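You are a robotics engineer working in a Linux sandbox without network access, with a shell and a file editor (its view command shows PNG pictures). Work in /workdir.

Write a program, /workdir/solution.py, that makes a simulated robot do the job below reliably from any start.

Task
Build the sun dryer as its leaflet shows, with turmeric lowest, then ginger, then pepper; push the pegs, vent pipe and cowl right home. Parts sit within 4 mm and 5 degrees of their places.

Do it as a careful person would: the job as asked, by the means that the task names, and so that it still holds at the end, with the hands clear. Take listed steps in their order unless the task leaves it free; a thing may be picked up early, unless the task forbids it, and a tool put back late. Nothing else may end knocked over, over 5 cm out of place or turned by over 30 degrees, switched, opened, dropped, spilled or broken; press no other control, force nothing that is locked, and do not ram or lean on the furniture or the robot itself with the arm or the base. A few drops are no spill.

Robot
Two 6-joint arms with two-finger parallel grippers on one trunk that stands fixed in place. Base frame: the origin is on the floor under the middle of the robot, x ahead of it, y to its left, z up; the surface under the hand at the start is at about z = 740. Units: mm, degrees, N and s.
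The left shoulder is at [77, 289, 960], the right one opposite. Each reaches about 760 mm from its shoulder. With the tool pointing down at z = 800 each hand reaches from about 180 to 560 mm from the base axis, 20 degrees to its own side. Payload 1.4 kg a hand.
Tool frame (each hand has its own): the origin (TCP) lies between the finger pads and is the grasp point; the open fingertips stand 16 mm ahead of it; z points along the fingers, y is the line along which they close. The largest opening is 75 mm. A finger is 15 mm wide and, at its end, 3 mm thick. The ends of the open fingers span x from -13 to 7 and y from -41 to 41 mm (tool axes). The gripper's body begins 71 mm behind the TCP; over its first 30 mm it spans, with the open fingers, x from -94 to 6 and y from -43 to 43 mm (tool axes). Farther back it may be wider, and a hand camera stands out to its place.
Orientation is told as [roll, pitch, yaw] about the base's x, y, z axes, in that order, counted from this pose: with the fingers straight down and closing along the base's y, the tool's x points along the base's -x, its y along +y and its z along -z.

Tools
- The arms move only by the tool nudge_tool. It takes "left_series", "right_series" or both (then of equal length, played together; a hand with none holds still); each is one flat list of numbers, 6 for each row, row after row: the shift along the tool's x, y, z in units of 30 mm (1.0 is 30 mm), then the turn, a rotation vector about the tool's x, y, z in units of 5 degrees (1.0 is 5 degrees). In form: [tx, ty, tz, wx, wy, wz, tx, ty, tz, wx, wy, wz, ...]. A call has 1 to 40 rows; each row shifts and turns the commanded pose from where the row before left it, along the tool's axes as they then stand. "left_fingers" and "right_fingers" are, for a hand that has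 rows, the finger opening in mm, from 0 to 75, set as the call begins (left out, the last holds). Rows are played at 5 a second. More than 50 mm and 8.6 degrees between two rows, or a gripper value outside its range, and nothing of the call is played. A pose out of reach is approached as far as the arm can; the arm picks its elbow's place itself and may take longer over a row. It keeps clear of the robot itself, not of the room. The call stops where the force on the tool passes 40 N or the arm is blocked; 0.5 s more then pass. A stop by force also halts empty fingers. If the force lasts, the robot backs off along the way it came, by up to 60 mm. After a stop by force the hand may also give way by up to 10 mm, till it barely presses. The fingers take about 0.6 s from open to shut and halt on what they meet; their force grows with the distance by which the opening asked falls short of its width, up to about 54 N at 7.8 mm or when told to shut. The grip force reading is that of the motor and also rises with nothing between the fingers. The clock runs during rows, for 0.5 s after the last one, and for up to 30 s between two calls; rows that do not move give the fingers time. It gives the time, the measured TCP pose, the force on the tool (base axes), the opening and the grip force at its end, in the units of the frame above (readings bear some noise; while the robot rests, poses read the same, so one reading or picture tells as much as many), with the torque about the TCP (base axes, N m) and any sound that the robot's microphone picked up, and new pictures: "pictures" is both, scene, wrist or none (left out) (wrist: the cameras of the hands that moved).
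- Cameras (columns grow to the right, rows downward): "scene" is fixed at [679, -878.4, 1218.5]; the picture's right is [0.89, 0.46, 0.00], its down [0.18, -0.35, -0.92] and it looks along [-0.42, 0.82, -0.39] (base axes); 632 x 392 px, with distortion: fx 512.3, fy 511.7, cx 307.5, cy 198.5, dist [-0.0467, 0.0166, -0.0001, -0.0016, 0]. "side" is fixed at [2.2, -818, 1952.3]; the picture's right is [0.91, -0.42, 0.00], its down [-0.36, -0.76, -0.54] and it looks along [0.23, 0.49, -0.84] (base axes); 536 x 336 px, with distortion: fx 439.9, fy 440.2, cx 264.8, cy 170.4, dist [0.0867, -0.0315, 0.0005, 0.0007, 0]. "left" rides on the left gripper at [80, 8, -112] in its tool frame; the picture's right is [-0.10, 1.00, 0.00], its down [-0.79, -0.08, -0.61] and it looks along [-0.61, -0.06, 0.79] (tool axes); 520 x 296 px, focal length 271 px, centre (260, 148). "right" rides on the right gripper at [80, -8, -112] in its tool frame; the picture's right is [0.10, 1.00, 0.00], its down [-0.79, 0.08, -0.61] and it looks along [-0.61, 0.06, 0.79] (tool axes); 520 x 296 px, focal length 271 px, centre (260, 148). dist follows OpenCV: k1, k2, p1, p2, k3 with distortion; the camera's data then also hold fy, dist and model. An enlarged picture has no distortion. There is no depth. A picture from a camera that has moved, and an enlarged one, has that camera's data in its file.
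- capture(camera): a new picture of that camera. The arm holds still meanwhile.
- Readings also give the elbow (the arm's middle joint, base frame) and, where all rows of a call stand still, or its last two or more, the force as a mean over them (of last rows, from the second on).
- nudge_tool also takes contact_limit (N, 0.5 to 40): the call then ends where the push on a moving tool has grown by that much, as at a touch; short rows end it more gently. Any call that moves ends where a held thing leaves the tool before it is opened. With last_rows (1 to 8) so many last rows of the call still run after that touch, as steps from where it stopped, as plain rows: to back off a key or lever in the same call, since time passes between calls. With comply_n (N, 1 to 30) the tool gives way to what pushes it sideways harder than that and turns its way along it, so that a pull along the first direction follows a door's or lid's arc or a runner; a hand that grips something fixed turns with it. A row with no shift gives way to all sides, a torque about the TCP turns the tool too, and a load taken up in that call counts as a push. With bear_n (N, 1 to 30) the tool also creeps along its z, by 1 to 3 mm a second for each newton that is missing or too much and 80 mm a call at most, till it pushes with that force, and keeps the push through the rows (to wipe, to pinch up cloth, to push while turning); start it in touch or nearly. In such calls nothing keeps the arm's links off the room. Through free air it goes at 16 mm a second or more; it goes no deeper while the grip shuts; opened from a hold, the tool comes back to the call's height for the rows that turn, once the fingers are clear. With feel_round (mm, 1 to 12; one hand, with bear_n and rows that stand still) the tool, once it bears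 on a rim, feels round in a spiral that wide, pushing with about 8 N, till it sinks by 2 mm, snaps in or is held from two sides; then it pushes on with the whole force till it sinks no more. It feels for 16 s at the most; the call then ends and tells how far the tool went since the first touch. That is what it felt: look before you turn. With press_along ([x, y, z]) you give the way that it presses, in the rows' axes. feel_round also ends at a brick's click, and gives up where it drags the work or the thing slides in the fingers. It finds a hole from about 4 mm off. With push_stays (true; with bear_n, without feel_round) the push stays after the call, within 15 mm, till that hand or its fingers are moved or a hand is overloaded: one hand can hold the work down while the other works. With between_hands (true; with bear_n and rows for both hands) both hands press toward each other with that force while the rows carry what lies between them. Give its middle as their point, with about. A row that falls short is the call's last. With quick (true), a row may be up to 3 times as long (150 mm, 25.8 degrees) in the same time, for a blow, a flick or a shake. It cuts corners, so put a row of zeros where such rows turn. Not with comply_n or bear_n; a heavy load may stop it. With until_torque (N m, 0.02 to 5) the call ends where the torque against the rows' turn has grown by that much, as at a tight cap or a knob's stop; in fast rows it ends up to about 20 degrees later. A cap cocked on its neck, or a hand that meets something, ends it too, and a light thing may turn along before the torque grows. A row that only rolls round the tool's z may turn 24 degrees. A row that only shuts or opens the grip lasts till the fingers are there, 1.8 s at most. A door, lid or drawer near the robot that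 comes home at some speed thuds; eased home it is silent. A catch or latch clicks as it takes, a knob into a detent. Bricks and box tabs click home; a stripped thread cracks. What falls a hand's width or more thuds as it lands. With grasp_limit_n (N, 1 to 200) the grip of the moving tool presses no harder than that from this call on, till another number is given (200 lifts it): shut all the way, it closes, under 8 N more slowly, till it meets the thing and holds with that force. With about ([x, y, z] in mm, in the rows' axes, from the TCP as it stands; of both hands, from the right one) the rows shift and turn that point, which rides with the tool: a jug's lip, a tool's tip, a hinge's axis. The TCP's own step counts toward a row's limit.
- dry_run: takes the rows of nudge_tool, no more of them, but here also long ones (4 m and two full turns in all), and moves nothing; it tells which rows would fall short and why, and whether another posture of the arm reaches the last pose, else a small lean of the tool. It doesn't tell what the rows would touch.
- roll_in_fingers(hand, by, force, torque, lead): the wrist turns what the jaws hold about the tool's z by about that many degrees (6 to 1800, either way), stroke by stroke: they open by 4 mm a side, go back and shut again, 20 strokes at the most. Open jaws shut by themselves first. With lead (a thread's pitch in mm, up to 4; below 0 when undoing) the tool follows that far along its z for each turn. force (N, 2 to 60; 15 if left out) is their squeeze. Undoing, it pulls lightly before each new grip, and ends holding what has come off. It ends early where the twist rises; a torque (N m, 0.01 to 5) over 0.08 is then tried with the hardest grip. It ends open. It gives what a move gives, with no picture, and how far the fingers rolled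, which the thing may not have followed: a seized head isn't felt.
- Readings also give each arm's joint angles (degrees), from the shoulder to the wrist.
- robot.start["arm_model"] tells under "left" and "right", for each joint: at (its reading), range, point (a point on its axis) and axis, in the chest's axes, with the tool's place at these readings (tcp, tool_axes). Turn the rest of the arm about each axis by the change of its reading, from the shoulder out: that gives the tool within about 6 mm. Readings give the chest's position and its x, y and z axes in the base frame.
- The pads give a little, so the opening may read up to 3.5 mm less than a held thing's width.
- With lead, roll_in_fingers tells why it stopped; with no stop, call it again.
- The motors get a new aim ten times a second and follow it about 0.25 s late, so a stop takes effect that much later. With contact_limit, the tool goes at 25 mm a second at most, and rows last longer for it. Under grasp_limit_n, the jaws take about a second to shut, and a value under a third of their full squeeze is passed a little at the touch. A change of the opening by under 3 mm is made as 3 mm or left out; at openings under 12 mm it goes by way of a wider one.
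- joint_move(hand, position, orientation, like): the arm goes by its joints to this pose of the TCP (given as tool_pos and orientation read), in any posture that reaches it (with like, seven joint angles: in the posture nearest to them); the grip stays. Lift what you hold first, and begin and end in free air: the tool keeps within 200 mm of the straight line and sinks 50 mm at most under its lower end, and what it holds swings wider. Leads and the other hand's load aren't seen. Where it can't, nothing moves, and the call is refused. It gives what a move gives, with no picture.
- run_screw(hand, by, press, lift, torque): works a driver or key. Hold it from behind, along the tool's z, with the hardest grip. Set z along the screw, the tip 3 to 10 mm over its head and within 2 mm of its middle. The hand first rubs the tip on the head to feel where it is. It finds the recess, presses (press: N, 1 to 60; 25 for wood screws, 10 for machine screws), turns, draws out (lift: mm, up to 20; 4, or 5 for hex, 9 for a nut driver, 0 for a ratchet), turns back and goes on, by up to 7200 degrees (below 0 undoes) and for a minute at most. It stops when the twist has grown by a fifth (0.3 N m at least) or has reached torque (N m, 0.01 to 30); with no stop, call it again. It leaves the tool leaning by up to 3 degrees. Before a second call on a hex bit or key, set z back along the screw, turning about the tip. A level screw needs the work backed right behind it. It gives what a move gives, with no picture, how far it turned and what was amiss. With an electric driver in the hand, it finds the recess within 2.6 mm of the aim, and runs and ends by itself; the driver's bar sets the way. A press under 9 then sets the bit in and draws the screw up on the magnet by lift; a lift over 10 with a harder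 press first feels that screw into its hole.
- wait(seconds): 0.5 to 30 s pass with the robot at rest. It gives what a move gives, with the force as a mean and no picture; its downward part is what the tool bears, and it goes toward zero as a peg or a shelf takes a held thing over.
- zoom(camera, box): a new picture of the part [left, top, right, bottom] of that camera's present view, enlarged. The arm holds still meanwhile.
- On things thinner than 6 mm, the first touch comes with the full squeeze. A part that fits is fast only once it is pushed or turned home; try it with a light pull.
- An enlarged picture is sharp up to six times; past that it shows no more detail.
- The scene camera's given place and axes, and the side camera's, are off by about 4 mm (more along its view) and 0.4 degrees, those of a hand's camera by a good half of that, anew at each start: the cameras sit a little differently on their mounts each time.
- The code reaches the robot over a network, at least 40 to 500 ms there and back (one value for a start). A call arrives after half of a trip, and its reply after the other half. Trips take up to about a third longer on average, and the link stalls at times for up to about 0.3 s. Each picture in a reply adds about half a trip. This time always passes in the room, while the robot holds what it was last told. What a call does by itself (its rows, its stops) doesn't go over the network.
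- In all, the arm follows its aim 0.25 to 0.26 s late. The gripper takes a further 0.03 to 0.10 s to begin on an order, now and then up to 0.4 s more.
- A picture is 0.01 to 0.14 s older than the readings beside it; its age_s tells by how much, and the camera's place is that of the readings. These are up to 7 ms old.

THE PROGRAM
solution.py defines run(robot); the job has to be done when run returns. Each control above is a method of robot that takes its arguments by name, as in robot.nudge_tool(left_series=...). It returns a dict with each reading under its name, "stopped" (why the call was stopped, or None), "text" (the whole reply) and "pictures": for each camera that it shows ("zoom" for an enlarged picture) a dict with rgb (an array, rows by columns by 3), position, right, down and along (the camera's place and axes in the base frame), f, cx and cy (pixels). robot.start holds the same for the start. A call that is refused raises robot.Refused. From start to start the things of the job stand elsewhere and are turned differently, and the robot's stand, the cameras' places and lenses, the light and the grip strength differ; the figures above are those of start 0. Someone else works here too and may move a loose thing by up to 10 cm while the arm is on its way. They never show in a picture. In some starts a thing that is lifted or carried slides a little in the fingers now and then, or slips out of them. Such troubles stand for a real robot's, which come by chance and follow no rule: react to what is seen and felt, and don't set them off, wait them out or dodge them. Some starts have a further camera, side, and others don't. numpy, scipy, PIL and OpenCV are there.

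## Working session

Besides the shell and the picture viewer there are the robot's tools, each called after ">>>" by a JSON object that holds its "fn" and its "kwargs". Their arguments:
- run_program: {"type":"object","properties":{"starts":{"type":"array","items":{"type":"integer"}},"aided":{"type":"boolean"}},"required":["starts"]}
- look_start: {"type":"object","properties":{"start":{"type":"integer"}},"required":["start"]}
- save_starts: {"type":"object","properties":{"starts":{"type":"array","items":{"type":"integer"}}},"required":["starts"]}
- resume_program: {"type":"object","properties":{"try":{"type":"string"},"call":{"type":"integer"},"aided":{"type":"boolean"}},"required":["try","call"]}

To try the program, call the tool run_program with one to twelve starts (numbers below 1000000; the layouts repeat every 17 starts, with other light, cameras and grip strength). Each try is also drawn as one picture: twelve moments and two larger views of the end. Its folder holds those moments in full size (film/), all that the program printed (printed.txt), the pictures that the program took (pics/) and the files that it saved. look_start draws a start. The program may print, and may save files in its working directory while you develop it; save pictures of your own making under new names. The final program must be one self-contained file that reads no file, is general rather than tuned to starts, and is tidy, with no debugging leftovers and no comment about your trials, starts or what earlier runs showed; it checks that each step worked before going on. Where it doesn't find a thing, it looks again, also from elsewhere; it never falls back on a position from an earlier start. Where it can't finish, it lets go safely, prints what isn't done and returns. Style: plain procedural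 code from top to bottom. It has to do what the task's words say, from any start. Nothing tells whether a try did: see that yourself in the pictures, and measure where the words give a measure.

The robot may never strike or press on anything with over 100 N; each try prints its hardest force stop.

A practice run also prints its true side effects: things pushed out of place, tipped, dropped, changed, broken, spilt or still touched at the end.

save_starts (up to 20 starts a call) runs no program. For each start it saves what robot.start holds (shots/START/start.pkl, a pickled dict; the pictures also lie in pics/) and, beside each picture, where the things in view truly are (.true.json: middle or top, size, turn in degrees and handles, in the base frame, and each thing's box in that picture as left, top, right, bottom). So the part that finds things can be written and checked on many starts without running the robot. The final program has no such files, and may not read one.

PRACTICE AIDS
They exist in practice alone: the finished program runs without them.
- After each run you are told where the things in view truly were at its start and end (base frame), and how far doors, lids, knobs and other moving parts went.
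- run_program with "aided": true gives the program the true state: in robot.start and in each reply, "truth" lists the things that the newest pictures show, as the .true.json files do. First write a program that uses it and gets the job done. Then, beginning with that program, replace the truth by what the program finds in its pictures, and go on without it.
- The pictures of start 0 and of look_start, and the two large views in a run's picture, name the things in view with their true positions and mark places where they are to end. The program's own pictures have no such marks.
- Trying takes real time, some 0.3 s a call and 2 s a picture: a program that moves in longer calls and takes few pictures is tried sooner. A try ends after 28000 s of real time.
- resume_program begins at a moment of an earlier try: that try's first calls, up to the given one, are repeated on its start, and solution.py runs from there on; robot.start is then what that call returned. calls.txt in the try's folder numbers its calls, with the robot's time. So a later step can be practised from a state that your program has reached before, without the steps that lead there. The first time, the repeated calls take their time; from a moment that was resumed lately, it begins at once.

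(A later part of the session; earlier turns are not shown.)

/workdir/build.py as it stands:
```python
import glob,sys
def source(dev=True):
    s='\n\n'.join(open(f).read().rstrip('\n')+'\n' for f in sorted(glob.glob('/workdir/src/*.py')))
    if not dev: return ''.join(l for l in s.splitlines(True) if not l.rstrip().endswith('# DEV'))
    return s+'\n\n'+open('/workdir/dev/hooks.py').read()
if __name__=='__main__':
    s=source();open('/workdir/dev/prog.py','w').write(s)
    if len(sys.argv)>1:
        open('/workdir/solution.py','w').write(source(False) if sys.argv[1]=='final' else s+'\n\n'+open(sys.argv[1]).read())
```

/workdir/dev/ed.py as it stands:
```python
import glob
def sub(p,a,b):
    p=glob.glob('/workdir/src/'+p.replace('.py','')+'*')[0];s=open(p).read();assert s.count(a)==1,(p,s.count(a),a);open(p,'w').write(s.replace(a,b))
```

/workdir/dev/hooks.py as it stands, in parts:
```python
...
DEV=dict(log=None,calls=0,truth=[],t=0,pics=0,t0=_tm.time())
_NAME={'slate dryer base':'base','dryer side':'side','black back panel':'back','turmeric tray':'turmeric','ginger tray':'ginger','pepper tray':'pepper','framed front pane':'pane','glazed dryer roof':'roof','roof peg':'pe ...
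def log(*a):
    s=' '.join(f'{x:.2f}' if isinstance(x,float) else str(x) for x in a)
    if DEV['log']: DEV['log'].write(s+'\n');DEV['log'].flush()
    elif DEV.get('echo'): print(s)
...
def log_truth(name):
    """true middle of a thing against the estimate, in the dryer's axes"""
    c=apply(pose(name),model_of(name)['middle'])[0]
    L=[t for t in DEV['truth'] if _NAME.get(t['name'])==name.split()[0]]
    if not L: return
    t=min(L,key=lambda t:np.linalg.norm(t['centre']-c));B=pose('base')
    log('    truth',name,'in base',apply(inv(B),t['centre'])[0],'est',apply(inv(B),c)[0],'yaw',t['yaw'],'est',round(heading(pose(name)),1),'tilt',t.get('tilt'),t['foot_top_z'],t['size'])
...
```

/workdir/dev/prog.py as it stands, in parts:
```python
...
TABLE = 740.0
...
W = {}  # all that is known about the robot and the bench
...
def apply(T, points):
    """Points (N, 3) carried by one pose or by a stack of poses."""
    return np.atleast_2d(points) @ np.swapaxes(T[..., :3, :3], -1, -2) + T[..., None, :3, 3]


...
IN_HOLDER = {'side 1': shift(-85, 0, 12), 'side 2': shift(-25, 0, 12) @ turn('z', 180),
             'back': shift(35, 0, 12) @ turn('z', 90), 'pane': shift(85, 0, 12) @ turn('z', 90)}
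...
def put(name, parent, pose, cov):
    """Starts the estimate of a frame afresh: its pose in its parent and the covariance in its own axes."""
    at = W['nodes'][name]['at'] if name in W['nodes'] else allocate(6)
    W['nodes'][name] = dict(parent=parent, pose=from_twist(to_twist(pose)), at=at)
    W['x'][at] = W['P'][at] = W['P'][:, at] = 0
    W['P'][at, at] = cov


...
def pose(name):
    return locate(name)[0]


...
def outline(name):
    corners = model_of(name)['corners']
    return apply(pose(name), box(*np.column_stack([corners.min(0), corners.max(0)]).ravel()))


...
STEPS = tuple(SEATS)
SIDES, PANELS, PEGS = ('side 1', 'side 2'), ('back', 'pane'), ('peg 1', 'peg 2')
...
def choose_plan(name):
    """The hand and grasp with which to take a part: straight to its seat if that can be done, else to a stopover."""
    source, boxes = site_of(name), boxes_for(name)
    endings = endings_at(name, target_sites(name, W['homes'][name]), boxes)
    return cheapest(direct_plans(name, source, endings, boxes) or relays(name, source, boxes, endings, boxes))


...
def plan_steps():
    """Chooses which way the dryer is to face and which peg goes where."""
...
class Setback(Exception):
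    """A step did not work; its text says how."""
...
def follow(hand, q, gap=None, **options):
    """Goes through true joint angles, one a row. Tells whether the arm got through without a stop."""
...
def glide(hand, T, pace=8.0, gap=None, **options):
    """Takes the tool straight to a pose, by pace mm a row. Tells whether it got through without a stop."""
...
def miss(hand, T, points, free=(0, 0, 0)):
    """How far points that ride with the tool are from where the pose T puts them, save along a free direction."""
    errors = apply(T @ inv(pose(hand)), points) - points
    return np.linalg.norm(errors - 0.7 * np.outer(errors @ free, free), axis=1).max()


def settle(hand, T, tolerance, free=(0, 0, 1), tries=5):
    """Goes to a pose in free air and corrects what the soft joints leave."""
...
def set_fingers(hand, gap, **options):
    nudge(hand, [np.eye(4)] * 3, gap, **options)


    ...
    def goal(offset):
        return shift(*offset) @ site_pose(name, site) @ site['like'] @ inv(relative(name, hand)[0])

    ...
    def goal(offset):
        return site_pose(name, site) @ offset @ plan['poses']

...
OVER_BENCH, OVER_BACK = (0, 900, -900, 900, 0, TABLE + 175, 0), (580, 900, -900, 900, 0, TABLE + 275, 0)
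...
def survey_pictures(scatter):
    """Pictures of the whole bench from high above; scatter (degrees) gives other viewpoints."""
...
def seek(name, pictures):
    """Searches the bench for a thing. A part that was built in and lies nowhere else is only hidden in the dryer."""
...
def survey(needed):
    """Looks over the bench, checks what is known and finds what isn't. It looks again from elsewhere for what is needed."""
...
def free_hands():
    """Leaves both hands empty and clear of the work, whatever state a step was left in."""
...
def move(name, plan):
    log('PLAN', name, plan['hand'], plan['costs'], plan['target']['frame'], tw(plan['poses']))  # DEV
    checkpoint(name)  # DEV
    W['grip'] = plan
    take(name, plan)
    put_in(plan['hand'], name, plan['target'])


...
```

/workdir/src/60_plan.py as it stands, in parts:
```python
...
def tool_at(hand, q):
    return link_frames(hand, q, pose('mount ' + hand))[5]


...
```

```bash
cd /workdir && df -h . | tail -1; du -sh runs; python3 - <<'E'
import sys;sys.path.insert(0,'dev')
from ed import sub
sub('70_motion','''    for _ in range(tries):
        name = W['held'][hand]
        points = outline(name) if name else apply(pose(hand), [(0, 0, 10), (0, 0, -30), (20, 0, 0)])
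        log('  miss', miss(hand, T, points, free))  # DEV
        if miss(hand, T, points, free) < tolerance:
            break
        if not glide(hand, T, 6):
            raise Setback('the arm was stopped on its way')
''','''    name, misses = W['held'][hand], [np.inf]
    for k in range(tries):
        misses.append(miss(hand, T, outline(name) if name else apply(pose(hand), [(0, 0, 10), (0, 0, -30), (20, 0, 0)]), free))
        log('  miss', misses[-1])  # DEV
        if misses[-1] < tolerance * (1 + k ** 2 / 12):
            break
        if (min(misses[-2:]) > 4.5 and misses[-1] > 0.75 * misses[-2]) or not glide(hand, T, 6):
            raise Setback('something holds the arm up')
''')
sub('80_skills',"""            if mm < (3.2 if site['frame'] else 6) and degrees < 6:""","""            if mm < (3.2 if site['frame'] else 6) and degrees < (12 if name in PEGS else 6):""")
sub('80_skills',"""        for offset in list(way[:reached][::-1]) + [look]:
            if np.linalg.norm((goal(offset) - pose(hand))[:3, 3]) > 8:
                glide(hand, goal(offset), 6)
""","""        for offset in way[:reached][:0:-1]:
            if np.linalg.norm((goal(offset) - pose(hand))[:3, 3]) > 8:
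                glide(hand, goal(offset), 6)
        settle(hand, goal(mouth - 2 * inward), 1.5, (0, 0, 0))
        glide(hand, goal(look), 6)
""")
sub('90_job',"""        if W['held'][hand]:
            W['held'][hand] = None
""","""        if W['held'][hand]:
            put(name, None, pose(name), np.eye(6))
            W['held'][hand] = None
""")
sub('90_job',"    known = name in W['nodes']\n","    known = name in W['nodes']\n    note_seek(name, pictures)  # DEV\n")
E
cat >> dev/hooks.py <<'E'
def note_seek(name,pictures):
    if DEV['log'] and name in W['nodes'] and DEV.setdefault('seeks',{}).setdefault(name,0)<2:
        DEV['seeks'][name]+=1
        _pk.dump(({k:v for k,v in W.items() if k not in('robot','layers')},[{k:v for k,v in p.items() if k!='shades'} for p in pictures],DEV['truth'],name),open(f"seek_{DEV['calls']:04d}_{name.replace(' ','')}.pkl",'wb'))
        log('  SEEK',name,[(t['centre'],t['yaw'],t['tilt'],t['foot_top_z']) for t in DEV['truth'] if _NAME.get(t['name'])==name.split()[0]])
E
cat > dev/drop.py <<'E'
# fault injection: my own program opens its fingers early in a carry
_travel=travel
def let_fall(name,hand,path):
    R=DEV['rng'];q=np.vstack([np.linspace(a,b,60) for a,b in zip(path,path[1:])]);P=tool_at(hand,q)[:,:3,3]
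    d=np.r_[0,np.cumsum(np.linalg.norm(np.diff(P,axis=0),axis=1))];s=R.uniform(0,70)
    at=lambda x:np.array([q[min(np.searchsorted(d,v),len(q)-1)] for v in x])
    follow(hand,at(np.linspace(0,s,int(s/15)+2)));follow(hand,at(s+np.array([12,26,40])),W['state'][hand]['gap']+7);set_fingers(hand,0)
    log('DROPPED',name,s,outline(name)[:,2].min()-TABLE);raise Setback('let fall')
def travel(hand,path,gap=None):
    name=W['held'][hand]
    if name in DEV['drop']: DEV['drop'].discard(name);let_fall(name,hand,path)
    _travel(hand,path,gap)
E
cat dev/drop.py - > dev/x.py <<'E'
def build():
    DEV['rng']=np.random.default_rng(DEV['s']);W['unseen']=[OVER_BENCH,OVER_BACK];survey(('base',)+STEPS)
    W['homes']={n:s['home'] for n,s in plan_steps().items()};DEV['drop']=set(STEPS)
    L=[['pane','cowl','side 1','pipe'],['back','peg 1','side 1','cowl'],['side 1','pipe','pane','peg 2'],['side 2','cowl','back','pipe']][DEV['s']%4]
    for name in L:
        try: move(name,choose_plan(name))
        except Setback as p: log('SETBACK',name,p)
        free_hands();P=survey_pictures(0)
        if name not in W['things']:
            seek(name,P);log('FOUND',name,name in W['things']);log_truth(name)
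            if name not in W['things']: c=pose(name)[:3,3];W['unseen'].append((c[0]-110,c[0]+110,c[1]-110,c[1]+110,0,TABLE+(150 if name in IN_HOLDER else 30),0))
E
python3 build.py dev/x.py
```

```text
/dev/vda        252G  8.3G   73G  11% /
6.8G	runs
```

>>> {"fn": "run_program", "kwargs": {"starts": [120,121,122,123,124,125,126,127], "aided": true}}

```text
start 120: the program crashed; ended at 0 s after 0 calls; force stops 0; side effects: none; picture: runs/036_start120/film.png
truly, at the start (base frame, mm): slate dryer base middle [485.0, -80.0, 760.0], turned 69.0 degrees; dryer side middle [609.0, -291.0, 832.0], turned -112.0 degrees; dryer side middle [590.0, -338.0, 832.0], turned 68.0 degrees; black back panel middle [566.0, -398.0, 814.0], turned -22.0 degrees; turmeric tray middle [337.0, 176.0, 749.0], turned 162.0 degrees; ginger tray middle [501.0, 157.0, 749.0], turned -86.0 degrees; pepper tray middle [385.0, 371.0, 749.0], turned 82.0 degrees; framed front pane middle [547.0, -444.0, 814.0], turned -22.0 degrees; glazed dryer roof middle [356.0, -403.0, 754.0], turned -97.0 degrees; roof peg middle [291.0, 32.0, 747.0], turned 11.0 degrees; roof peg middle [318.0, -119.0, 747.0], turned -176.0 degrees; black vent pipe middle [617.0, 193.0, 754.0], turned -61.0 degrees; vent cowl middle [601.0, 283.0, 754.0], turned -101.0 degrees; panel holder middle [579.0, -365.0, 756.0], turned -112.0 degrees
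truly, at the end (base frame, mm): slate dryer base middle [485.0, -80.0, 760.0], turned 69.0 degrees; dryer side middle [609.0, -291.0, 832.0], turned -112.0 degrees; dryer side middle [590.0, -338.0, 832.0], turned 68.0 degrees; black back panel middle [566.0, -398.0, 814.0], turned -22.0 degrees; turmeric tray middle [337.0, 176.0, 749.0], turned 162.0 degrees; ginger tray middle [501.0, 157.0, 749.0], turned -86.0 degrees; pepper tray middle [385.0, 371.0, 749.0], turned 82.0 degrees; framed front pane middle [547.0, -444.0, 814.0], turned -22.0 degrees; glazed dryer roof middle [356.0, -403.0, 754.0], turned -97.0 degrees; roof peg middle [291.0, 32.0, 747.0], turned 11.0 degrees; roof peg middle [318.0, -119.0, 747.0], turned -176.0 degrees; black vent pipe middle [617.0, 193.0, 754.0], turned -61.0 degrees; vent cowl middle [601.0, 283.0, 754.0], turned -101.0 degrees; panel holder middle [579.0, -365.0, 756.0], turned -112.0 degrees
Traceback (most recent call last):
  File "solution.py", line 2203, in run
    stint()
    ~~~~~^^
  File "solution.py", line 2305, in build
    DEV['rng']=np.random.default_rng(DEV['s']);W['unseen']=[OVER_BENCH,OVER_BACK];survey(('base',)+STEPS)
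                                                                                  ~~~~~~^^^^^^^^^^^^^^^^^
  File "solution.py", line 2066, in survey
    new, sought = survey_pictures(scatter), []
                  ~~~~~~~~~~~~~~~^^^^^^^^^
  File "solution.py", line 2014, in survey_pictures
    park(hand)
    ~~~~^^^^^^
  File "solution.py", line 1709, in park
    go(hand, PARK)
    ~~^^^^^^^^^^^^
  File "solution.py", line 1693, in go
    travel(hand, path, gap if roomy else None)
    ~~~~~~^^^^^^^^^^^^^^^^^^^^^^^^^^^^^^^^^^^^
  File "solution.py", line 2302, in travel
    if name in DEV['drop']: DEV['drop'].discard(name);let_fall(name,hand,path)
               ~~~^^^^^^^^
KeyError: 'drop'

start 121: the program crashed; ended at 0 s after 0 calls; force stops 0; side effects: none; picture: runs/036_start121/film.png
truly, at the start (base frame, mm): slate dryer base middle [447.0, 26.0, 760.0], turned -93.0 degrees; dryer side middle [508.0, -221.0, 832.0], turned -97.0 degrees; dryer side middle [502.0, -270.0, 832.0], turned 83.0 degrees; black back panel middle [494.0, -335.0, 814.0], turned -7.0 degrees; turmeric tray middle [254.0, 191.0, 749.0], turned -92.0 degrees; ginger tray middle [404.0, 273.0, 749.0], turned -66.0 degrees; pepper tray middle [488.0, 483.0, 749.0], turned 107.0 degrees; framed front pane middle [487.0, -385.0, 814.0], turned -7.0 degrees; glazed dryer roof middle [302.0, -246.0, 754.0], turned -87.0 degrees; roof peg middle [309.0, 57.0, 747.0], turned -73.0 degrees; roof peg middle [313.0, -101.0, 747.0], turned 173.0 degrees; black vent pipe middle [541.0, 249.0, 754.0], turned 5.0 degrees; vent cowl middle [571.0, 352.0, 754.0], turned -89.0 degrees; panel holder middle [498.0, -300.0, 756.0], turned -97.0 degrees; red handwheel middle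 [310.0, 625.0, 748.0], turned -90.0 degrees
truly, at the end (base frame, mm): slate dryer base middle [447.0, 26.0, 760.0], turned -93.0 degrees; dryer side middle [508.0, -221.0, 832.0], turned -97.0 degrees; dryer side middle [502.0, -270.0, 832.0], turned 83.0 degrees; black back panel middle [494.0, -335.0, 814.0], turned -7.0 degrees; turmeric tray middle [254.0, 191.0, 749.0], turned -92.0 degrees; ginger tray middle [404.0, 273.0, 749.0], turned -66.0 degrees; pepper tray middle [488.0, 483.0, 749.0], turned 107.0 degrees; framed front pane middle [487.0, -385.0, 814.0], turned -7.0 degrees; glazed dryer roof middle [302.0, -246.0, 754.0], turned -87.0 degrees; roof peg middle [309.0, 57.0, 747.0], turned -73.0 degrees; roof peg middle [313.0, -101.0, 747.0], turned 173.0 degrees; black vent pipe middle [541.0, 249.0, 754.0], turned 5.0 degrees; vent cowl middle [571.0, 352.0, 754.0], turned -89.0 degrees; panel holder middle [498.0, -300.0, 756.0], turned -97.0 degrees; red handwheel middle [310.0, 625.0, 748.0], turned -90.0 degrees
Traceback (most recent call last):
  File "solution.py", line 2203, in run
    stint()
    ~~~~~^^
  File "solution.py", line 2305, in build
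    DEV['rng']=np.random.default_rng(DEV['s']);W['unseen']=[OVER_BENCH,OVER_BACK];survey(('base',)+STEPS)
                                                                                  ~~~~~~^^^^^^^^^^^^^^^^^
  File "solution.py", line 2066, in survey
    new, sought = survey_pictures(scatter), []
                  ~~~~~~~~~~~~~~~^^^^^^^^^
  File "solution.py", line 2014, in survey_pictures
    park(hand)
    ~~~~^^^^^^
  File "solution.py", line 1709, in park
    go(hand, PARK)
    ~~^^^^^^^^^^^^
  File "solution.py", line 1693, in go
    travel(hand, path, gap if roomy else None)
    ~~~~~~^^^^^^^^^^^^^^^^^^^^^^^^^^^^^^^^^^^^
  File "solution.py", line 2302, in travel
    if name in DEV['drop']: DEV['drop'].discard(name);let_fall(name,hand,path)
               ~~~^^^^^^^^
KeyError: 'drop'

start 122: the program crashed; ended at 0 s after 0 calls; force stops 0; side effects: none; picture: runs/036_start122/film.png
truly, at the start (base frame, mm): slate dryer base middle [453.0, -126.0, 760.0], turned 0.0 degrees; dryer side middle [553.0, -325.0, 832.0], turned -92.0 degrees; dryer side middle [551.0, -375.0, 832.0], turned 88.0 degrees; black back panel middle [549.0, -440.0, 814.0], turned -2.0 degrees; turmeric tray middle [259.0, 39.0, 749.0], turned -89.0 degrees; ginger tray middle [429.0, 110.0, 749.0], turned -89.0 degrees; pepper tray middle [384.0, 272.0, 749.0], turned 12.0 degrees; framed front pane middle [547.0, -490.0, 814.0], turned -2.0 degrees; glazed dryer roof middle [320.0, -436.0, 754.0], turned -95.0 degrees; roof peg middle [278.0, -70.0, 747.0], turned -161.0 degrees; roof peg middle [304.0, -257.0, 747.0], turned 142.0 degrees; black vent pipe middle [528.0, 105.0, 754.0], turned 70.0 degrees; vent cowl middle [589.0, 261.0, 754.0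], turned -1.0 degrees; panel holder middle [550.0, -405.0, 756.0], turned -92.0 degrees; red handwheel middle [310.0, 475.0, 748.0], turned -90.0 degrees; sun dryer leaflet middle [694.0, -19.0, 873.0], turned -93.0 degrees
truly, at the end (base frame, mm): slate dryer base middle [453.0, -126.0, 760.0], turned 0.0 degrees; dryer side middle [553.0, -325.0, 832.0], turned -92.0 degrees; dryer side middle [551.0, -375.0, 832.0], turned 88.0 degrees; black back panel middle [549.0, -440.0, 814.0], turned -2.0 degrees; turmeric tray middle [259.0, 39.0, 749.0], turned -89.0 degrees; ginger tray middle [429.0, 110.0, 749.0], turned -89.0 degrees; pepper tray middle [384.0, 272.0, 749.0], turned 12.0 degrees; framed front pane middle [547.0, -490.0, 814.0], turned -2.0 degrees; glazed dryer roof middle [320.0, -436.0, 754.0], turned -95.0 degrees; roof peg middle [278.0, -70.0, 747.0], turned -161.0 degrees; roof peg middle [304.0, -257.0, 747.0], turned 142.0 degrees; black vent pipe middle [528.0, 105.0, 754.0], turned 70.0 degrees; vent cowl middle [589.0, 261.0, 754.0], turned -1.0 degrees; panel holder middle [550.0, -405.0, 756.0], turned -92.0 degrees; red handwheel middle [310.0, 475.0, 748.0], turned -90.0 degrees; sun dryer leaflet middle [694.0, -19.0, 873.0], turned -93.0 degrees
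Traceback (most recent call last):
  File "solution.py", line 2203, in run
    stint()
    ~~~~~^^
  File "solution.py", line 2305, in build
    DEV['rng']=np.random.default_rng(DEV['s']);W['unseen']=[OVER_BENCH,OVER_BACK];survey(('base',)+STEPS)
                                                                                  ~~~~~~^^^^^^^^^^^^^^^^^
  File "solution.py", line 2066, in survey
    new, sought = survey_pictures(scatter), []
                  ~~~~~~~~~~~~~~~^^^^^^^^^
  File "solution.py", line 2014, in survey_pictures
    park(hand)
    ~~~~^^^^^^
  File "solution.py", line 1709, in park
    go(hand, PARK)
    ~~^^^^^^^^^^^^
  File "solution.py", line 1693, in go
    travel(hand, path, gap if roomy else None)
    ~~~~~~^^^^^^^^^^^^^^^^^^^^^^^^^^^^^^^^^^^^
  File "solution.py", line 2302, in travel
    if name in DEV['drop']: DEV['drop'].discard(name);let_fall(name,hand,path)
               ~~~^^^^^^^^
KeyError: 'drop'

start 123: the program crashed; ended at 0 s after 0 calls; force stops 0; side effects: none; picture: runs/036_start123/film.png
truly, at the start (base frame, mm): slate dryer base middle [424.0, -133.0, 760.0], turned -97.0 degrees; dryer side middle [495.0, -321.0, 832.0], turned -87.0 degrees; dryer side middle [497.0, -371.0, 832.0], turned 93.0 degrees; black back panel middle [500.0, -436.0, 814.0], turned 3.0 degrees; turmeric tray middle [223.0, 107.0, 749.0], turned 101.0 degrees; ginger tray middle [367.0, 94.0, 749.0], turned -89.0 degrees; pepper tray middle [349.0, 278.0, 749.0], turned -163.0 degrees; framed front pane middle [503.0, -486.0, 814.0], turned 3.0 degrees; glazed dryer roof middle [309.0, -409.0, 754.0], turned -90.0 degrees; roof peg middle [267.0, -177.0, 747.0], turned -29.0 degrees; roof peg middle [221.0,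 -254.0, 747.0], turned 23.0 degrees; black vent pipe middle [531.0, 45.0, 754.0], turned -74.0 degrees; vent cowl middle [501.0, 218.0, 754.0], turned 146.0 degrees; panel holder middle [498.0, -401.0, 756.0], turned -87.0 degrees; sun dryer leaflet middle [682.0, -36.0, 873.0], turned -91.0 degrees
truly, at the end (base frame, mm): slate dryer base middle [424.0, -133.0, 760.0], turned -97.0 degrees; dryer side middle [495.0, -321.0, 832.0], turned -87.0 degrees; dryer side middle [497.0, -371.0, 832.0], turned 93.0 degrees; black back panel middle [500.0, -436.0, 814.0], turned 3.0 degrees; turmeric tray middle [223.0, 107.0, 749.0], turned 101.0 degrees; ginger tray middle [367.0, 94.0, 749.0], turned -89.0 degrees; pepper tray middle [349.0, 278.0, 749.0], turned -163.0 degrees; framed front pane middle [503.0, -486.0, 814.0], turned 3.0 degrees; glazed dryer roof middle [309.0, -409.0, 754.0], turned -90.0 degrees; roof peg middle [267.0, -177.0, 747.0], turned -29.0 degrees; roof peg middle [221.0, -254.0, 747.0], turned 23.0 degrees; black vent pipe middle [531.0, 45.0, 754.0], turned -74.0 degrees; vent cowl middle [501.0, 218.0, 754.0], turned 146.0 degrees; panel holder middle [498.0, -401.0, 756.0], turned -87.0 degrees; sun dryer leaflet middle [682.0, -36.0, 873.0], turned -91.0 degrees
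Traceback (most recent call last):
  File "solution.py", line 2203, in run
    stint()
    ~~~~~^^
  File "solution.py", line 2305, in build
    DEV['rng']=np.random.default_rng(DEV['s']);W['unseen']=[OVER_BENCH,OVER_BACK];survey(('base',)+STEPS)
                                                                                  ~~~~~~^^^^^^^^^^^^^^^^^
  File "solution.py", line 2066, in survey
    new, sought = survey_pictures(scatter), []
                  ~~~~~~~~~~~~~~~^^^^^^^^^
  File "solution.py", line 2014, in survey_pictures
    park(hand)
    ~~~~^^^^^^
  File "solution.py", line 1709, in park
    go(hand, PARK)
    ~~^^^^^^^^^^^^
  File "solution.py", line 1693, in go
    travel(hand, path, gap if roomy else None)
    ~~~~~~^^^^^^^^^^^^^^^^^^^^^^^^^^^^^^^^^^^^
  File "solution.py", line 2302, in travel
    if name in DEV['drop']: DEV['drop'].discard(name);let_fall(name,hand,path)
               ~~~^^^^^^^^
KeyError: 'drop'

start 124: the program crashed; ended at 0 s after 0 calls; force stops 0; side effects: none; picture: runs/036_start124/film.png
truly, at the start (base frame, mm): slate dryer base middle [448.0, -73.0, 760.0], turned 178.0 degrees; dryer side middle [448.0, -252.0, 832.0], turned -88.0 degrees; dryer side middle [449.0, -302.0, 832.0], turned 92.0 degrees; black back panel middle [452.0, -367.0, 814.0], turned 2.0 degrees; turmeric tray middle [239.0, 173.0, 749.0], turned 54.0 degrees; ginger tray middle [409.0, 201.0, 749.0], turned -90.0 degrees; pepper tray middle [289.0, 365.0, 749.0], turned 175.0 degrees; framed front pane middle [453.0, -417.0, 814.0], turned 2.0 degrees; glazed dryer roof middle [273.0, -296.0, 754.0], turned -89.0 degrees; roof peg middle [257.0, 4.0, 747.0], turned 84.0 degrees; roof peg middle [274.0, -94.0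, 747.0], turned -90.0 degrees; black vent pipe middle [539.0, 102.0, 754.0], turned -69.0 degrees; vent cowl middle [524.0, 237.0, 754.0], turned -167.0 degrees; panel holder middle [450.0, -332.0, 756.0], turned -88.0 degrees; sun dryer leaflet middle [705.0, 95.0, 873.0], turned -94.0 degrees
truly, at the end (base frame, mm): slate dryer base middle [448.0, -73.0, 760.0], turned 178.0 degrees; dryer side middle [448.0, -252.0, 832.0], turned -88.0 degrees; dryer side middle [449.0, -302.0, 832.0], turned 92.0 degrees; black back panel middle [452.0, -367.0, 814.0], turned 2.0 degrees; turmeric tray middle [239.0, 173.0, 749.0], turned 54.0 degrees; ginger tray middle [409.0, 201.0, 749.0], turned -90.0 degrees; pepper tray middle [289.0, 365.0, 749.0], turned 175.0 degrees; framed front pane middle [453.0, -417.0, 814.0], turned 2.0 degrees; glazed dryer roof middle [273.0, -296.0, 754.0], turned -89.0 degrees; roof peg middle [257.0, 4.0, 747.0], turned 84.0 degrees; roof peg middle [274.0, -94.0, 747.0], turned -90.0 degrees; black vent pipe middle [539.0, 102.0, 754.0], turned -69.0 degrees; vent cowl middle [524.0, 237.0, 754.0], turned -167.0 degrees; panel holder middle [450.0, -332.0, 756.0], turned -88.0 degrees; sun dryer leaflet middle [705.0, 95.0, 873.0], turned -94.0 degrees
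Traceback (most recent call last):
  File "solution.py", line 2203, in run
    stint()
    ~~~~~^^
  File "solution.py", line 2305, in build
    DEV['rng']=np.random.default_rng(DEV['s']);W['unseen']=[OVER_BENCH,OVER_BACK];survey(('base',)+STEPS)
                                                                                  ~~~~~~^^^^^^^^^^^^^^^^^
  File "solution.py", line 2066, in survey
    new, sought = survey_pictures(scatter), []
                  ~~~~~~~~~~~~~~~^^^^^^^^^
  File "solution.py", line 2014, in survey_pictures
    park(hand)
    ~~~~^^^^^^
  File "solution.py", line 1709, in park
    go(hand, PARK)
    ~~^^^^^^^^^^^^
  File "solution.py", line 1693, in go
    travel(hand, path, gap if roomy else None)
    ~~~~~~^^^^^^^^^^^^^^^^^^^^^^^^^^^^^^^^^^^^
  File "solution.py", line 2302, in travel
    if name in DEV['drop']: DEV['drop'].discard(name);let_fall(name,hand,path)
               ~~~^^^^^^^^
KeyError: 'drop'

start 125: the program crashed; ended at 0 s after 0 calls; force stops 0; side effects: none; picture: runs/036_start125/film.png
truly, at the start (base frame, mm): slate dryer base middle [467.0, -128.0, 760.0], turned -34.0 degrees; dryer side middle [559.0, -345.0, 832.0], turned -84.0 degrees; dryer side middle [565.0, -395.0, 832.0], turned 96.0 degrees; black back panel middle [572.0, -460.0, 814.0], turned 6.0 degrees; turmeric tray middle [293.0, 117.0, 749.0], turned -77.0 degrees; ginger tray middle [475.0, 120.0, 749.0], turned -102.0 degrees; pepper tray middle [427.0, 342.0, 749.0], turned 91.0 degrees; framed front pane middle [577.0, -509.0, 814.0], turned 6.0 degrees; glazed dryer roof middle [310.0, -409.0, 754.0], turned -99.0 degrees; roof peg middle [233.0, -72.0, 747.0], turned 174.0 degrees; roof peg middle [275.0, -223.0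, 747.0], turned -150.0 degrees; black vent pipe middle [584.0, 166.0, 754.0], turned 33.0 degrees; vent cowl middle [577.0, 301.0, 754.0], turned -60.0 degrees; panel holder middle [568.0, -425.0, 756.0], turned -84.0 degrees; red handwheel middle [310.0, 475.0, 748.0], turned -90.0 degrees
truly, at the end (base frame, mm): slate dryer base middle [467.0, -128.0, 760.0], turned -34.0 degrees; dryer side middle [559.0, -345.0, 832.0], turned -84.0 degrees; dryer side middle [565.0, -395.0, 832.0], turned 96.0 degrees; black back panel middle [572.0, -460.0, 814.0], turned 6.0 degrees; turmeric tray middle [293.0, 117.0, 749.0], turned -77.0 degrees; ginger tray middle [475.0, 120.0, 749.0], turned -102.0 degrees; pepper tray middle [427.0, 342.0, 749.0], turned 91.0 degrees; framed front pane middle [577.0, -509.0, 814.0], turned 6.0 degrees; glazed dryer roof middle [310.0, -409.0, 754.0], turned -99.0 degrees; roof peg middle [233.0, -72.0, 747.0], turned 174.0 degrees; roof peg middle [275.0, -223.0, 747.0], turned -150.0 degrees; black vent pipe middle [584.0, 166.0, 754.0], turned 33.0 degrees; vent cowl middle [577.0, 301.0, 754.0], turned -60.0 degrees; panel holder middle [568.0, -425.0, 756.0], turned -84.0 degrees; red handwheel middle [310.0, 475.0, 748.0], turned -90.0 degrees
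Traceback (most recent call last):
  File "solution.py", line 2203, in run
    stint()
    ~~~~~^^
  File "solution.py", line 2305, in build
    DEV['rng']=np.random.default_rng(DEV['s']);W['unseen']=[OVER_BENCH,OVER_BACK];survey(('base',)+STEPS)
                                                                                  ~~~~~~^^^^^^^^^^^^^^^^^
  File "solution.py", line 2066, in survey
    new, sought = survey_pictures(scatter), []
                  ~~~~~~~~~~~~~~~^^^^^^^^^
  File "solution.py", line 2014, in survey_pictures
    park(hand)
    ~~~~^^^^^^
  File "solution.py", line 1709, in park
    go(hand, PARK)
    ~~^^^^^^^^^^^^
  File "solution.py", line 1693, in go
    travel(hand, path, gap if roomy else None)
    ~~~~~~^^^^^^^^^^^^^^^^^^^^^^^^^^^^^^^^^^^^
  File "solution.py", line 2302, in travel
    if name in DEV['drop']: DEV['drop'].discard(name);let_fall(name,hand,path)
               ~~~^^^^^^^^
KeyError: 'drop'

start 126: the program crashed; ended at 0 s after 0 calls; force stops 0; side effects: none; picture: runs/036_start126/film.png
truly, at the start (base frame, mm): slate dryer base middle [474.0, -126.0, 760.0], turned 167.0 degrees; dryer side middle [511.0, -311.0, 832.0], turned -72.0 degrees; dryer side middle [526.0, -359.0, 832.0], turned 108.0 degrees; black back panel middle [545.0, -421.0, 814.0], turned 18.0 degrees; turmeric tray middle [284.0, 105.0, 749.0], turned -85.0 degrees; ginger tray middle [419.0, 106.0, 749.0], turned -81.0 degrees; pepper tray middle [397.0, 346.0, 749.0], turned 38.0 degrees; framed front pane middle [560.0, -469.0, 814.0], turned 18.0 degrees; glazed dryer roof middle [293.0, -420.0, 754.0], turned -94.0 degrees; roof peg middle [294.0, -54.0, 747.0], turned -147.0 degrees; roof peg middle [234.0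, -209.0, 747.0], turned -96.0 degrees; black vent pipe middle [567.0, 45.0, 754.0], turned 13.0 degrees; vent cowl middle [538.0, 123.0, 754.0], turned -55.0 degrees; panel holder middle [535.0, -387.0, 756.0], turned -72.0 degrees
truly, at the end (base frame, mm): slate dryer base middle [474.0, -126.0, 760.0], turned 167.0 degrees; dryer side middle [511.0, -311.0, 832.0], turned -72.0 degrees; dryer side middle [526.0, -359.0, 832.0], turned 108.0 degrees; black back panel middle [545.0, -421.0, 814.0], turned 18.0 degrees; turmeric tray middle [284.0, 105.0, 749.0], turned -85.0 degrees; ginger tray middle [419.0, 106.0, 749.0], turned -81.0 degrees; pepper tray middle [397.0, 346.0, 749.0], turned 38.0 degrees; framed front pane middle [560.0, -469.0, 814.0], turned 18.0 degrees; glazed dryer roof middle [293.0, -420.0, 754.0], turned -94.0 degrees; roof peg middle [294.0, -54.0, 747.0], turned -147.0 degrees; roof peg middle [234.0, -209.0, 747.0], turned -96.0 degrees; black vent pipe middle [567.0, 45.0, 754.0], turned 13.0 degrees; vent cowl middle [538.0, 123.0, 754.0], turned -55.0 degrees; panel holder middle [535.0, -387.0, 756.0], turned -72.0 degrees
Traceback (most recent call last):
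  File "solution.py", line 2203, in run
    stint()
    ~~~~~^^
  File "solution.py", line 2305, in build
    DEV['rng']=np.random.default_rng(DEV['s']);W['unseen']=[OVER_BENCH,OVER_BACK];survey(('base',)+STEPS)
                                                                                  ~~~~~~^^^^^^^^^^^^^^^^^
  File "solution.py", line 2066, in survey
    new, sought = survey_pictures(scatter), []
                  ~~~~~~~~~~~~~~~^^^^^^^^^
  File "solution.py", line 2014, in survey_pictures
    park(hand)
    ~~~~^^^^^^
  File "solution.py", line 1709, in park
    go(hand, PARK)
    ~~^^^^^^^^^^^^
  File "solution.py", line 1693, in go
    travel(hand, path, gap if roomy else None)
    ~~~~~~^^^^^^^^^^^^^^^^^^^^^^^^^^^^^^^^^^^^
  File "solution.py", line 2302, in travel
    if name in DEV['drop']: DEV['drop'].discard(name);let_fall(name,hand,path)
               ~~~^^^^^^^^
KeyError: 'drop'

start 127: the program crashed; ended at 0 s after 0 calls; force stops 0; side effects: none; picture: runs/036_start127/film.png
truly, at the start (base frame, mm): slate dryer base middle [472.0, -190.0, 760.0], turned 26.0 degrees; dryer side middle [598.0, -387.0, 832.0], turned -96.0 degrees; dryer side middle [592.0, -437.0, 832.0], turned 84.0 degrees; black back panel middle [585.0, -502.0, 814.0], turned -6.0 degrees; turmeric tray middle [278.0, 58.0, 749.0], turned 135.0 degrees; ginger tray middle [435.0, 55.0, 749.0], turned -90.0 degrees; pepper tray middle [311.0, 216.0, 749.0], turned 4.0 degrees; framed front pane middle [580.0, -551.0, 814.0], turned -6.0 degrees; glazed dryer roof middle [357.0, -501.0, 754.0], turned -87.0 degrees; roof peg middle [251.0, -56.0, 747.0], turned -5.0 degrees; roof peg middle [280.0, -313.0, 747.0], turned -1.0 degrees; black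 vent pipe middle [544.0, -5.0, 754.0], turned -129.0 degrees; vent cowl middle [565.0, 137.0, 754.0], turned 134.0 degrees; red handwheel middle [310.0, 425.0, 748.0], turned -90.0 degrees; panel holder middle [589.0, -467.0, 756.0], turned -96.0 degrees
truly, at the end (base frame, mm): slate dryer base middle [472.0, -190.0, 760.0], turned 26.0 degrees; dryer side middle [598.0, -387.0, 832.0], turned -96.0 degrees; dryer side middle [592.0, -437.0, 832.0], turned 84.0 degrees; black back panel middle [585.0, -502.0, 814.0], turned -6.0 degrees; turmeric tray middle [278.0, 58.0, 749.0], turned 135.0 degrees; ginger tray middle [435.0, 55.0, 749.0], turned -90.0 degrees; pepper tray middle [311.0, 216.0, 749.0], turned 4.0 degrees; framed front pane middle [580.0, -551.0, 814.0], turned -6.0 degrees; glazed dryer roof middle [357.0, -501.0, 754.0], turned -87.0 degrees; roof peg middle [251.0, -56.0, 747.0], turned -5.0 degrees; roof peg middle [280.0, -313.0, 747.0], turned -1.0 degrees; black vent pipe middle [544.0, -5.0, 754.0], turned -129.0 degrees; vent cowl middle [565.0, 137.0, 754.0], turned 134.0 degrees; red handwheel middle [310.0, 425.0, 748.0], turned -90.0 degrees; panel holder middle [589.0, -467.0, 756.0], turned -96.0 degrees
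Traceback (most recent call last):
  File "solution.py", line 2203, in run
    stint()
    ~~~~~^^
  File "solution.py", line 2305, in build
    DEV['rng']=np.random.default_rng(DEV['s']);W['unseen']=[OVER_BENCH,OVER_BACK];survey(('base',)+STEPS)
                                                                                  ~~~~~~^^^^^^^^^^^^^^^^^
  File "solution.py", line 2066, in survey
    new, sought = survey_pictures(scatter), []
                  ~~~~~~~~~~~~~~~^^^^^^^^^
  File "solution.py", line 2014, in survey_pictures
    park(hand)
    ~~~~^^^^^^
  File "solution.py", line 1709, in park
    go(hand, PARK)
    ~~^^^^^^^^^^^^
  File "solution.py", line 1693, in go
    travel(hand, path, gap if roomy else None)
    ~~~~~~^^^^^^^^^^^^^^^^^^^^^^^^^^^^^^^^^^^^
  File "solution.py", line 2302, in travel
    if name in DEV['drop']: DEV['drop'].discard(name);let_fall(name,hand,path)
               ~~~^^^^^^^^
KeyError: 'drop'
```

```bash
cd /workdir; ls; ls dev src; wc -l src/*; cat dev/drop.py; echo ------; cat dev/x.py; echo ------; cat build.py
```

```text
build.py
dev
lay.py
mont.py
pics
runs
shots
solution.py
src
start0
dev:
__pycache__
drop.py
ed.py
empty.py
explore.py
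few.py
fitgeo.py
g.sh
geom.py
hooks.py
kin.py
pm.py
prog.py
run1.py
run2.py
run3.py
run4.py
t_cal.py
t_cand.py
t_cowl.py
t_far.py
t_find.py
t_geo.py
t_peg.py
t_pinch.py
t_pipe.py
t_plan.py
t_plan2.py
t_slab.py
t_snap.py
t_stiff.py
t_survey.py
t_v.py
t_way.py
t_x.py
tools.py
x.py
xlib.py

src:
10_frames.py
20_models.py
30_filter.py
40_vision.py
45_looking.py
50_finding.py
60_plan.py
65_sites.py
70_motion.py
80_skills.py
90_job.py
   164 src/10_frames.py
   167 src/20_models.py
   170 src/30_filter.py
   241 src/40_vision.py
    80 src/45_looking.py
   252 src/50_finding.py
   241 src/60_plan.py
   205 src/65_sites.py
   128 src/70_motion.py
   332 src/80_skills.py
   208 src/90_job.py
  2188 total
# fault injection: my own program opens its fingers early in a carry
_travel=travel
def let_fall(name,hand,path):
    R=DEV['rng'];q=np.vstack([np.linspace(a,b,60) for a,b in zip(path,path[1:])]);P=tool_at(hand,q)[:,:3,3]
    d=np.r_[0,np.cumsum(np.linalg.norm(np.diff(P,axis=0),axis=1))];s=R.uniform(0,70)
    at=lambda x:np.array([q[min(np.searchsorted(d,v),len(q)-1)] for v in x])
    follow(hand,at(np.linspace(0,s,int(s/15)+2)));follow(hand,at(s+np.array([12,26,40])),W['state'][hand]['gap']+7);set_fingers(hand,0)
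    log('DROPPED',name,s,outline(name)[:,2].min()-TABLE);raise Setback('let fall')
def travel(hand,path,gap=None):
    name=W['held'][hand]
    if name in DEV['drop']: DEV['drop'].discard(name);let_fall(name,hand,path)
    _travel(hand,path,gap)
------
# fault injection: my own program opens its fingers early in a carry
_travel=travel
def let_fall(name,hand,path):
    R=DEV['rng'];q=np.vstack([np.linspace(a,b,60) for a,b in zip(path,path[1:])]);P=tool_at(hand,q)[:,:3,3]
    d=np.r_[0,np.cumsum(np.linalg.norm(np.diff(P,axis=0),axis=1))];s=R.uniform(0,70)
    at=lambda x:np.array([q[min(np.searchsorted(d,v),len(q)-1)] for v in x])
    follow(hand,at(np.linspace(0,s,int(s/15)+2)));follow(hand,at(s+np.array([12,26,40])),W['state'][hand]['gap']+7);set_fingers(hand,0)
    log('DROPPED',name,s,outline(name)[:,2].min()-TABLE);raise Setback('let fall')
def travel(hand,path,gap=None):
    name=W['held'][hand]
    if name in DEV['drop']: DEV['drop'].discard(name);let_fall(name,hand,path)
    _travel(hand,path,gap)
def build():
    DEV['rng']=np.random.default_rng(DEV['s']);W['unseen']=[OVER_BENCH,OVER_BACK];survey(('base',)+STEPS)
    W['homes']={n:s['home'] for n,s in plan_steps().items()};DEV['drop']=set(STEPS)
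    L=[['pane','cowl','side 1','pipe'],['back','peg 1','side 1','cowl'],['side 1','pipe','pane','peg 2'],['side 2','cowl','back','pipe']][DEV['s']%4]
    for name in L:
        try: move(name,choose_plan(name))
        except Setback as p: log('SETBACK',name,p)
        free_hands();P=survey_pictures(0)
        if name not in W['things']:
            seek(name,P);log('FOUND',name,name in W['things']);log_truth(name)
            if name not in W['things']: c=pose(name)[:3,3];W['unseen'].append((c[0]-110,c[0]+110,c[1]-110,c[1]+110,0,TABLE+(150 if name in IN_HOLDER else 30),0))
------
import glob,sys
def source(dev=True):
    s='\n\n'.join(open(f).read().rstrip('\n')+'\n' for f in sorted(glob.glob('/workdir/src/*.py')))
    if not dev: return ''.join(l for l in s.splitlines(True) if not l.rstrip().endswith('# DEV'))
    return s+'\n\n'+open('/workdir/dev/hooks.py').read()
if __name__=='__main__':
    s=source();open('/workdir/dev/prog.py','w').write(s)
    if len(sys.argv)>1:
        open('/workdir/solution.py','w').write(source(False) if sys.argv[1]=='final' else s+'\n\n'+open(sys.argv[1]).read())
```

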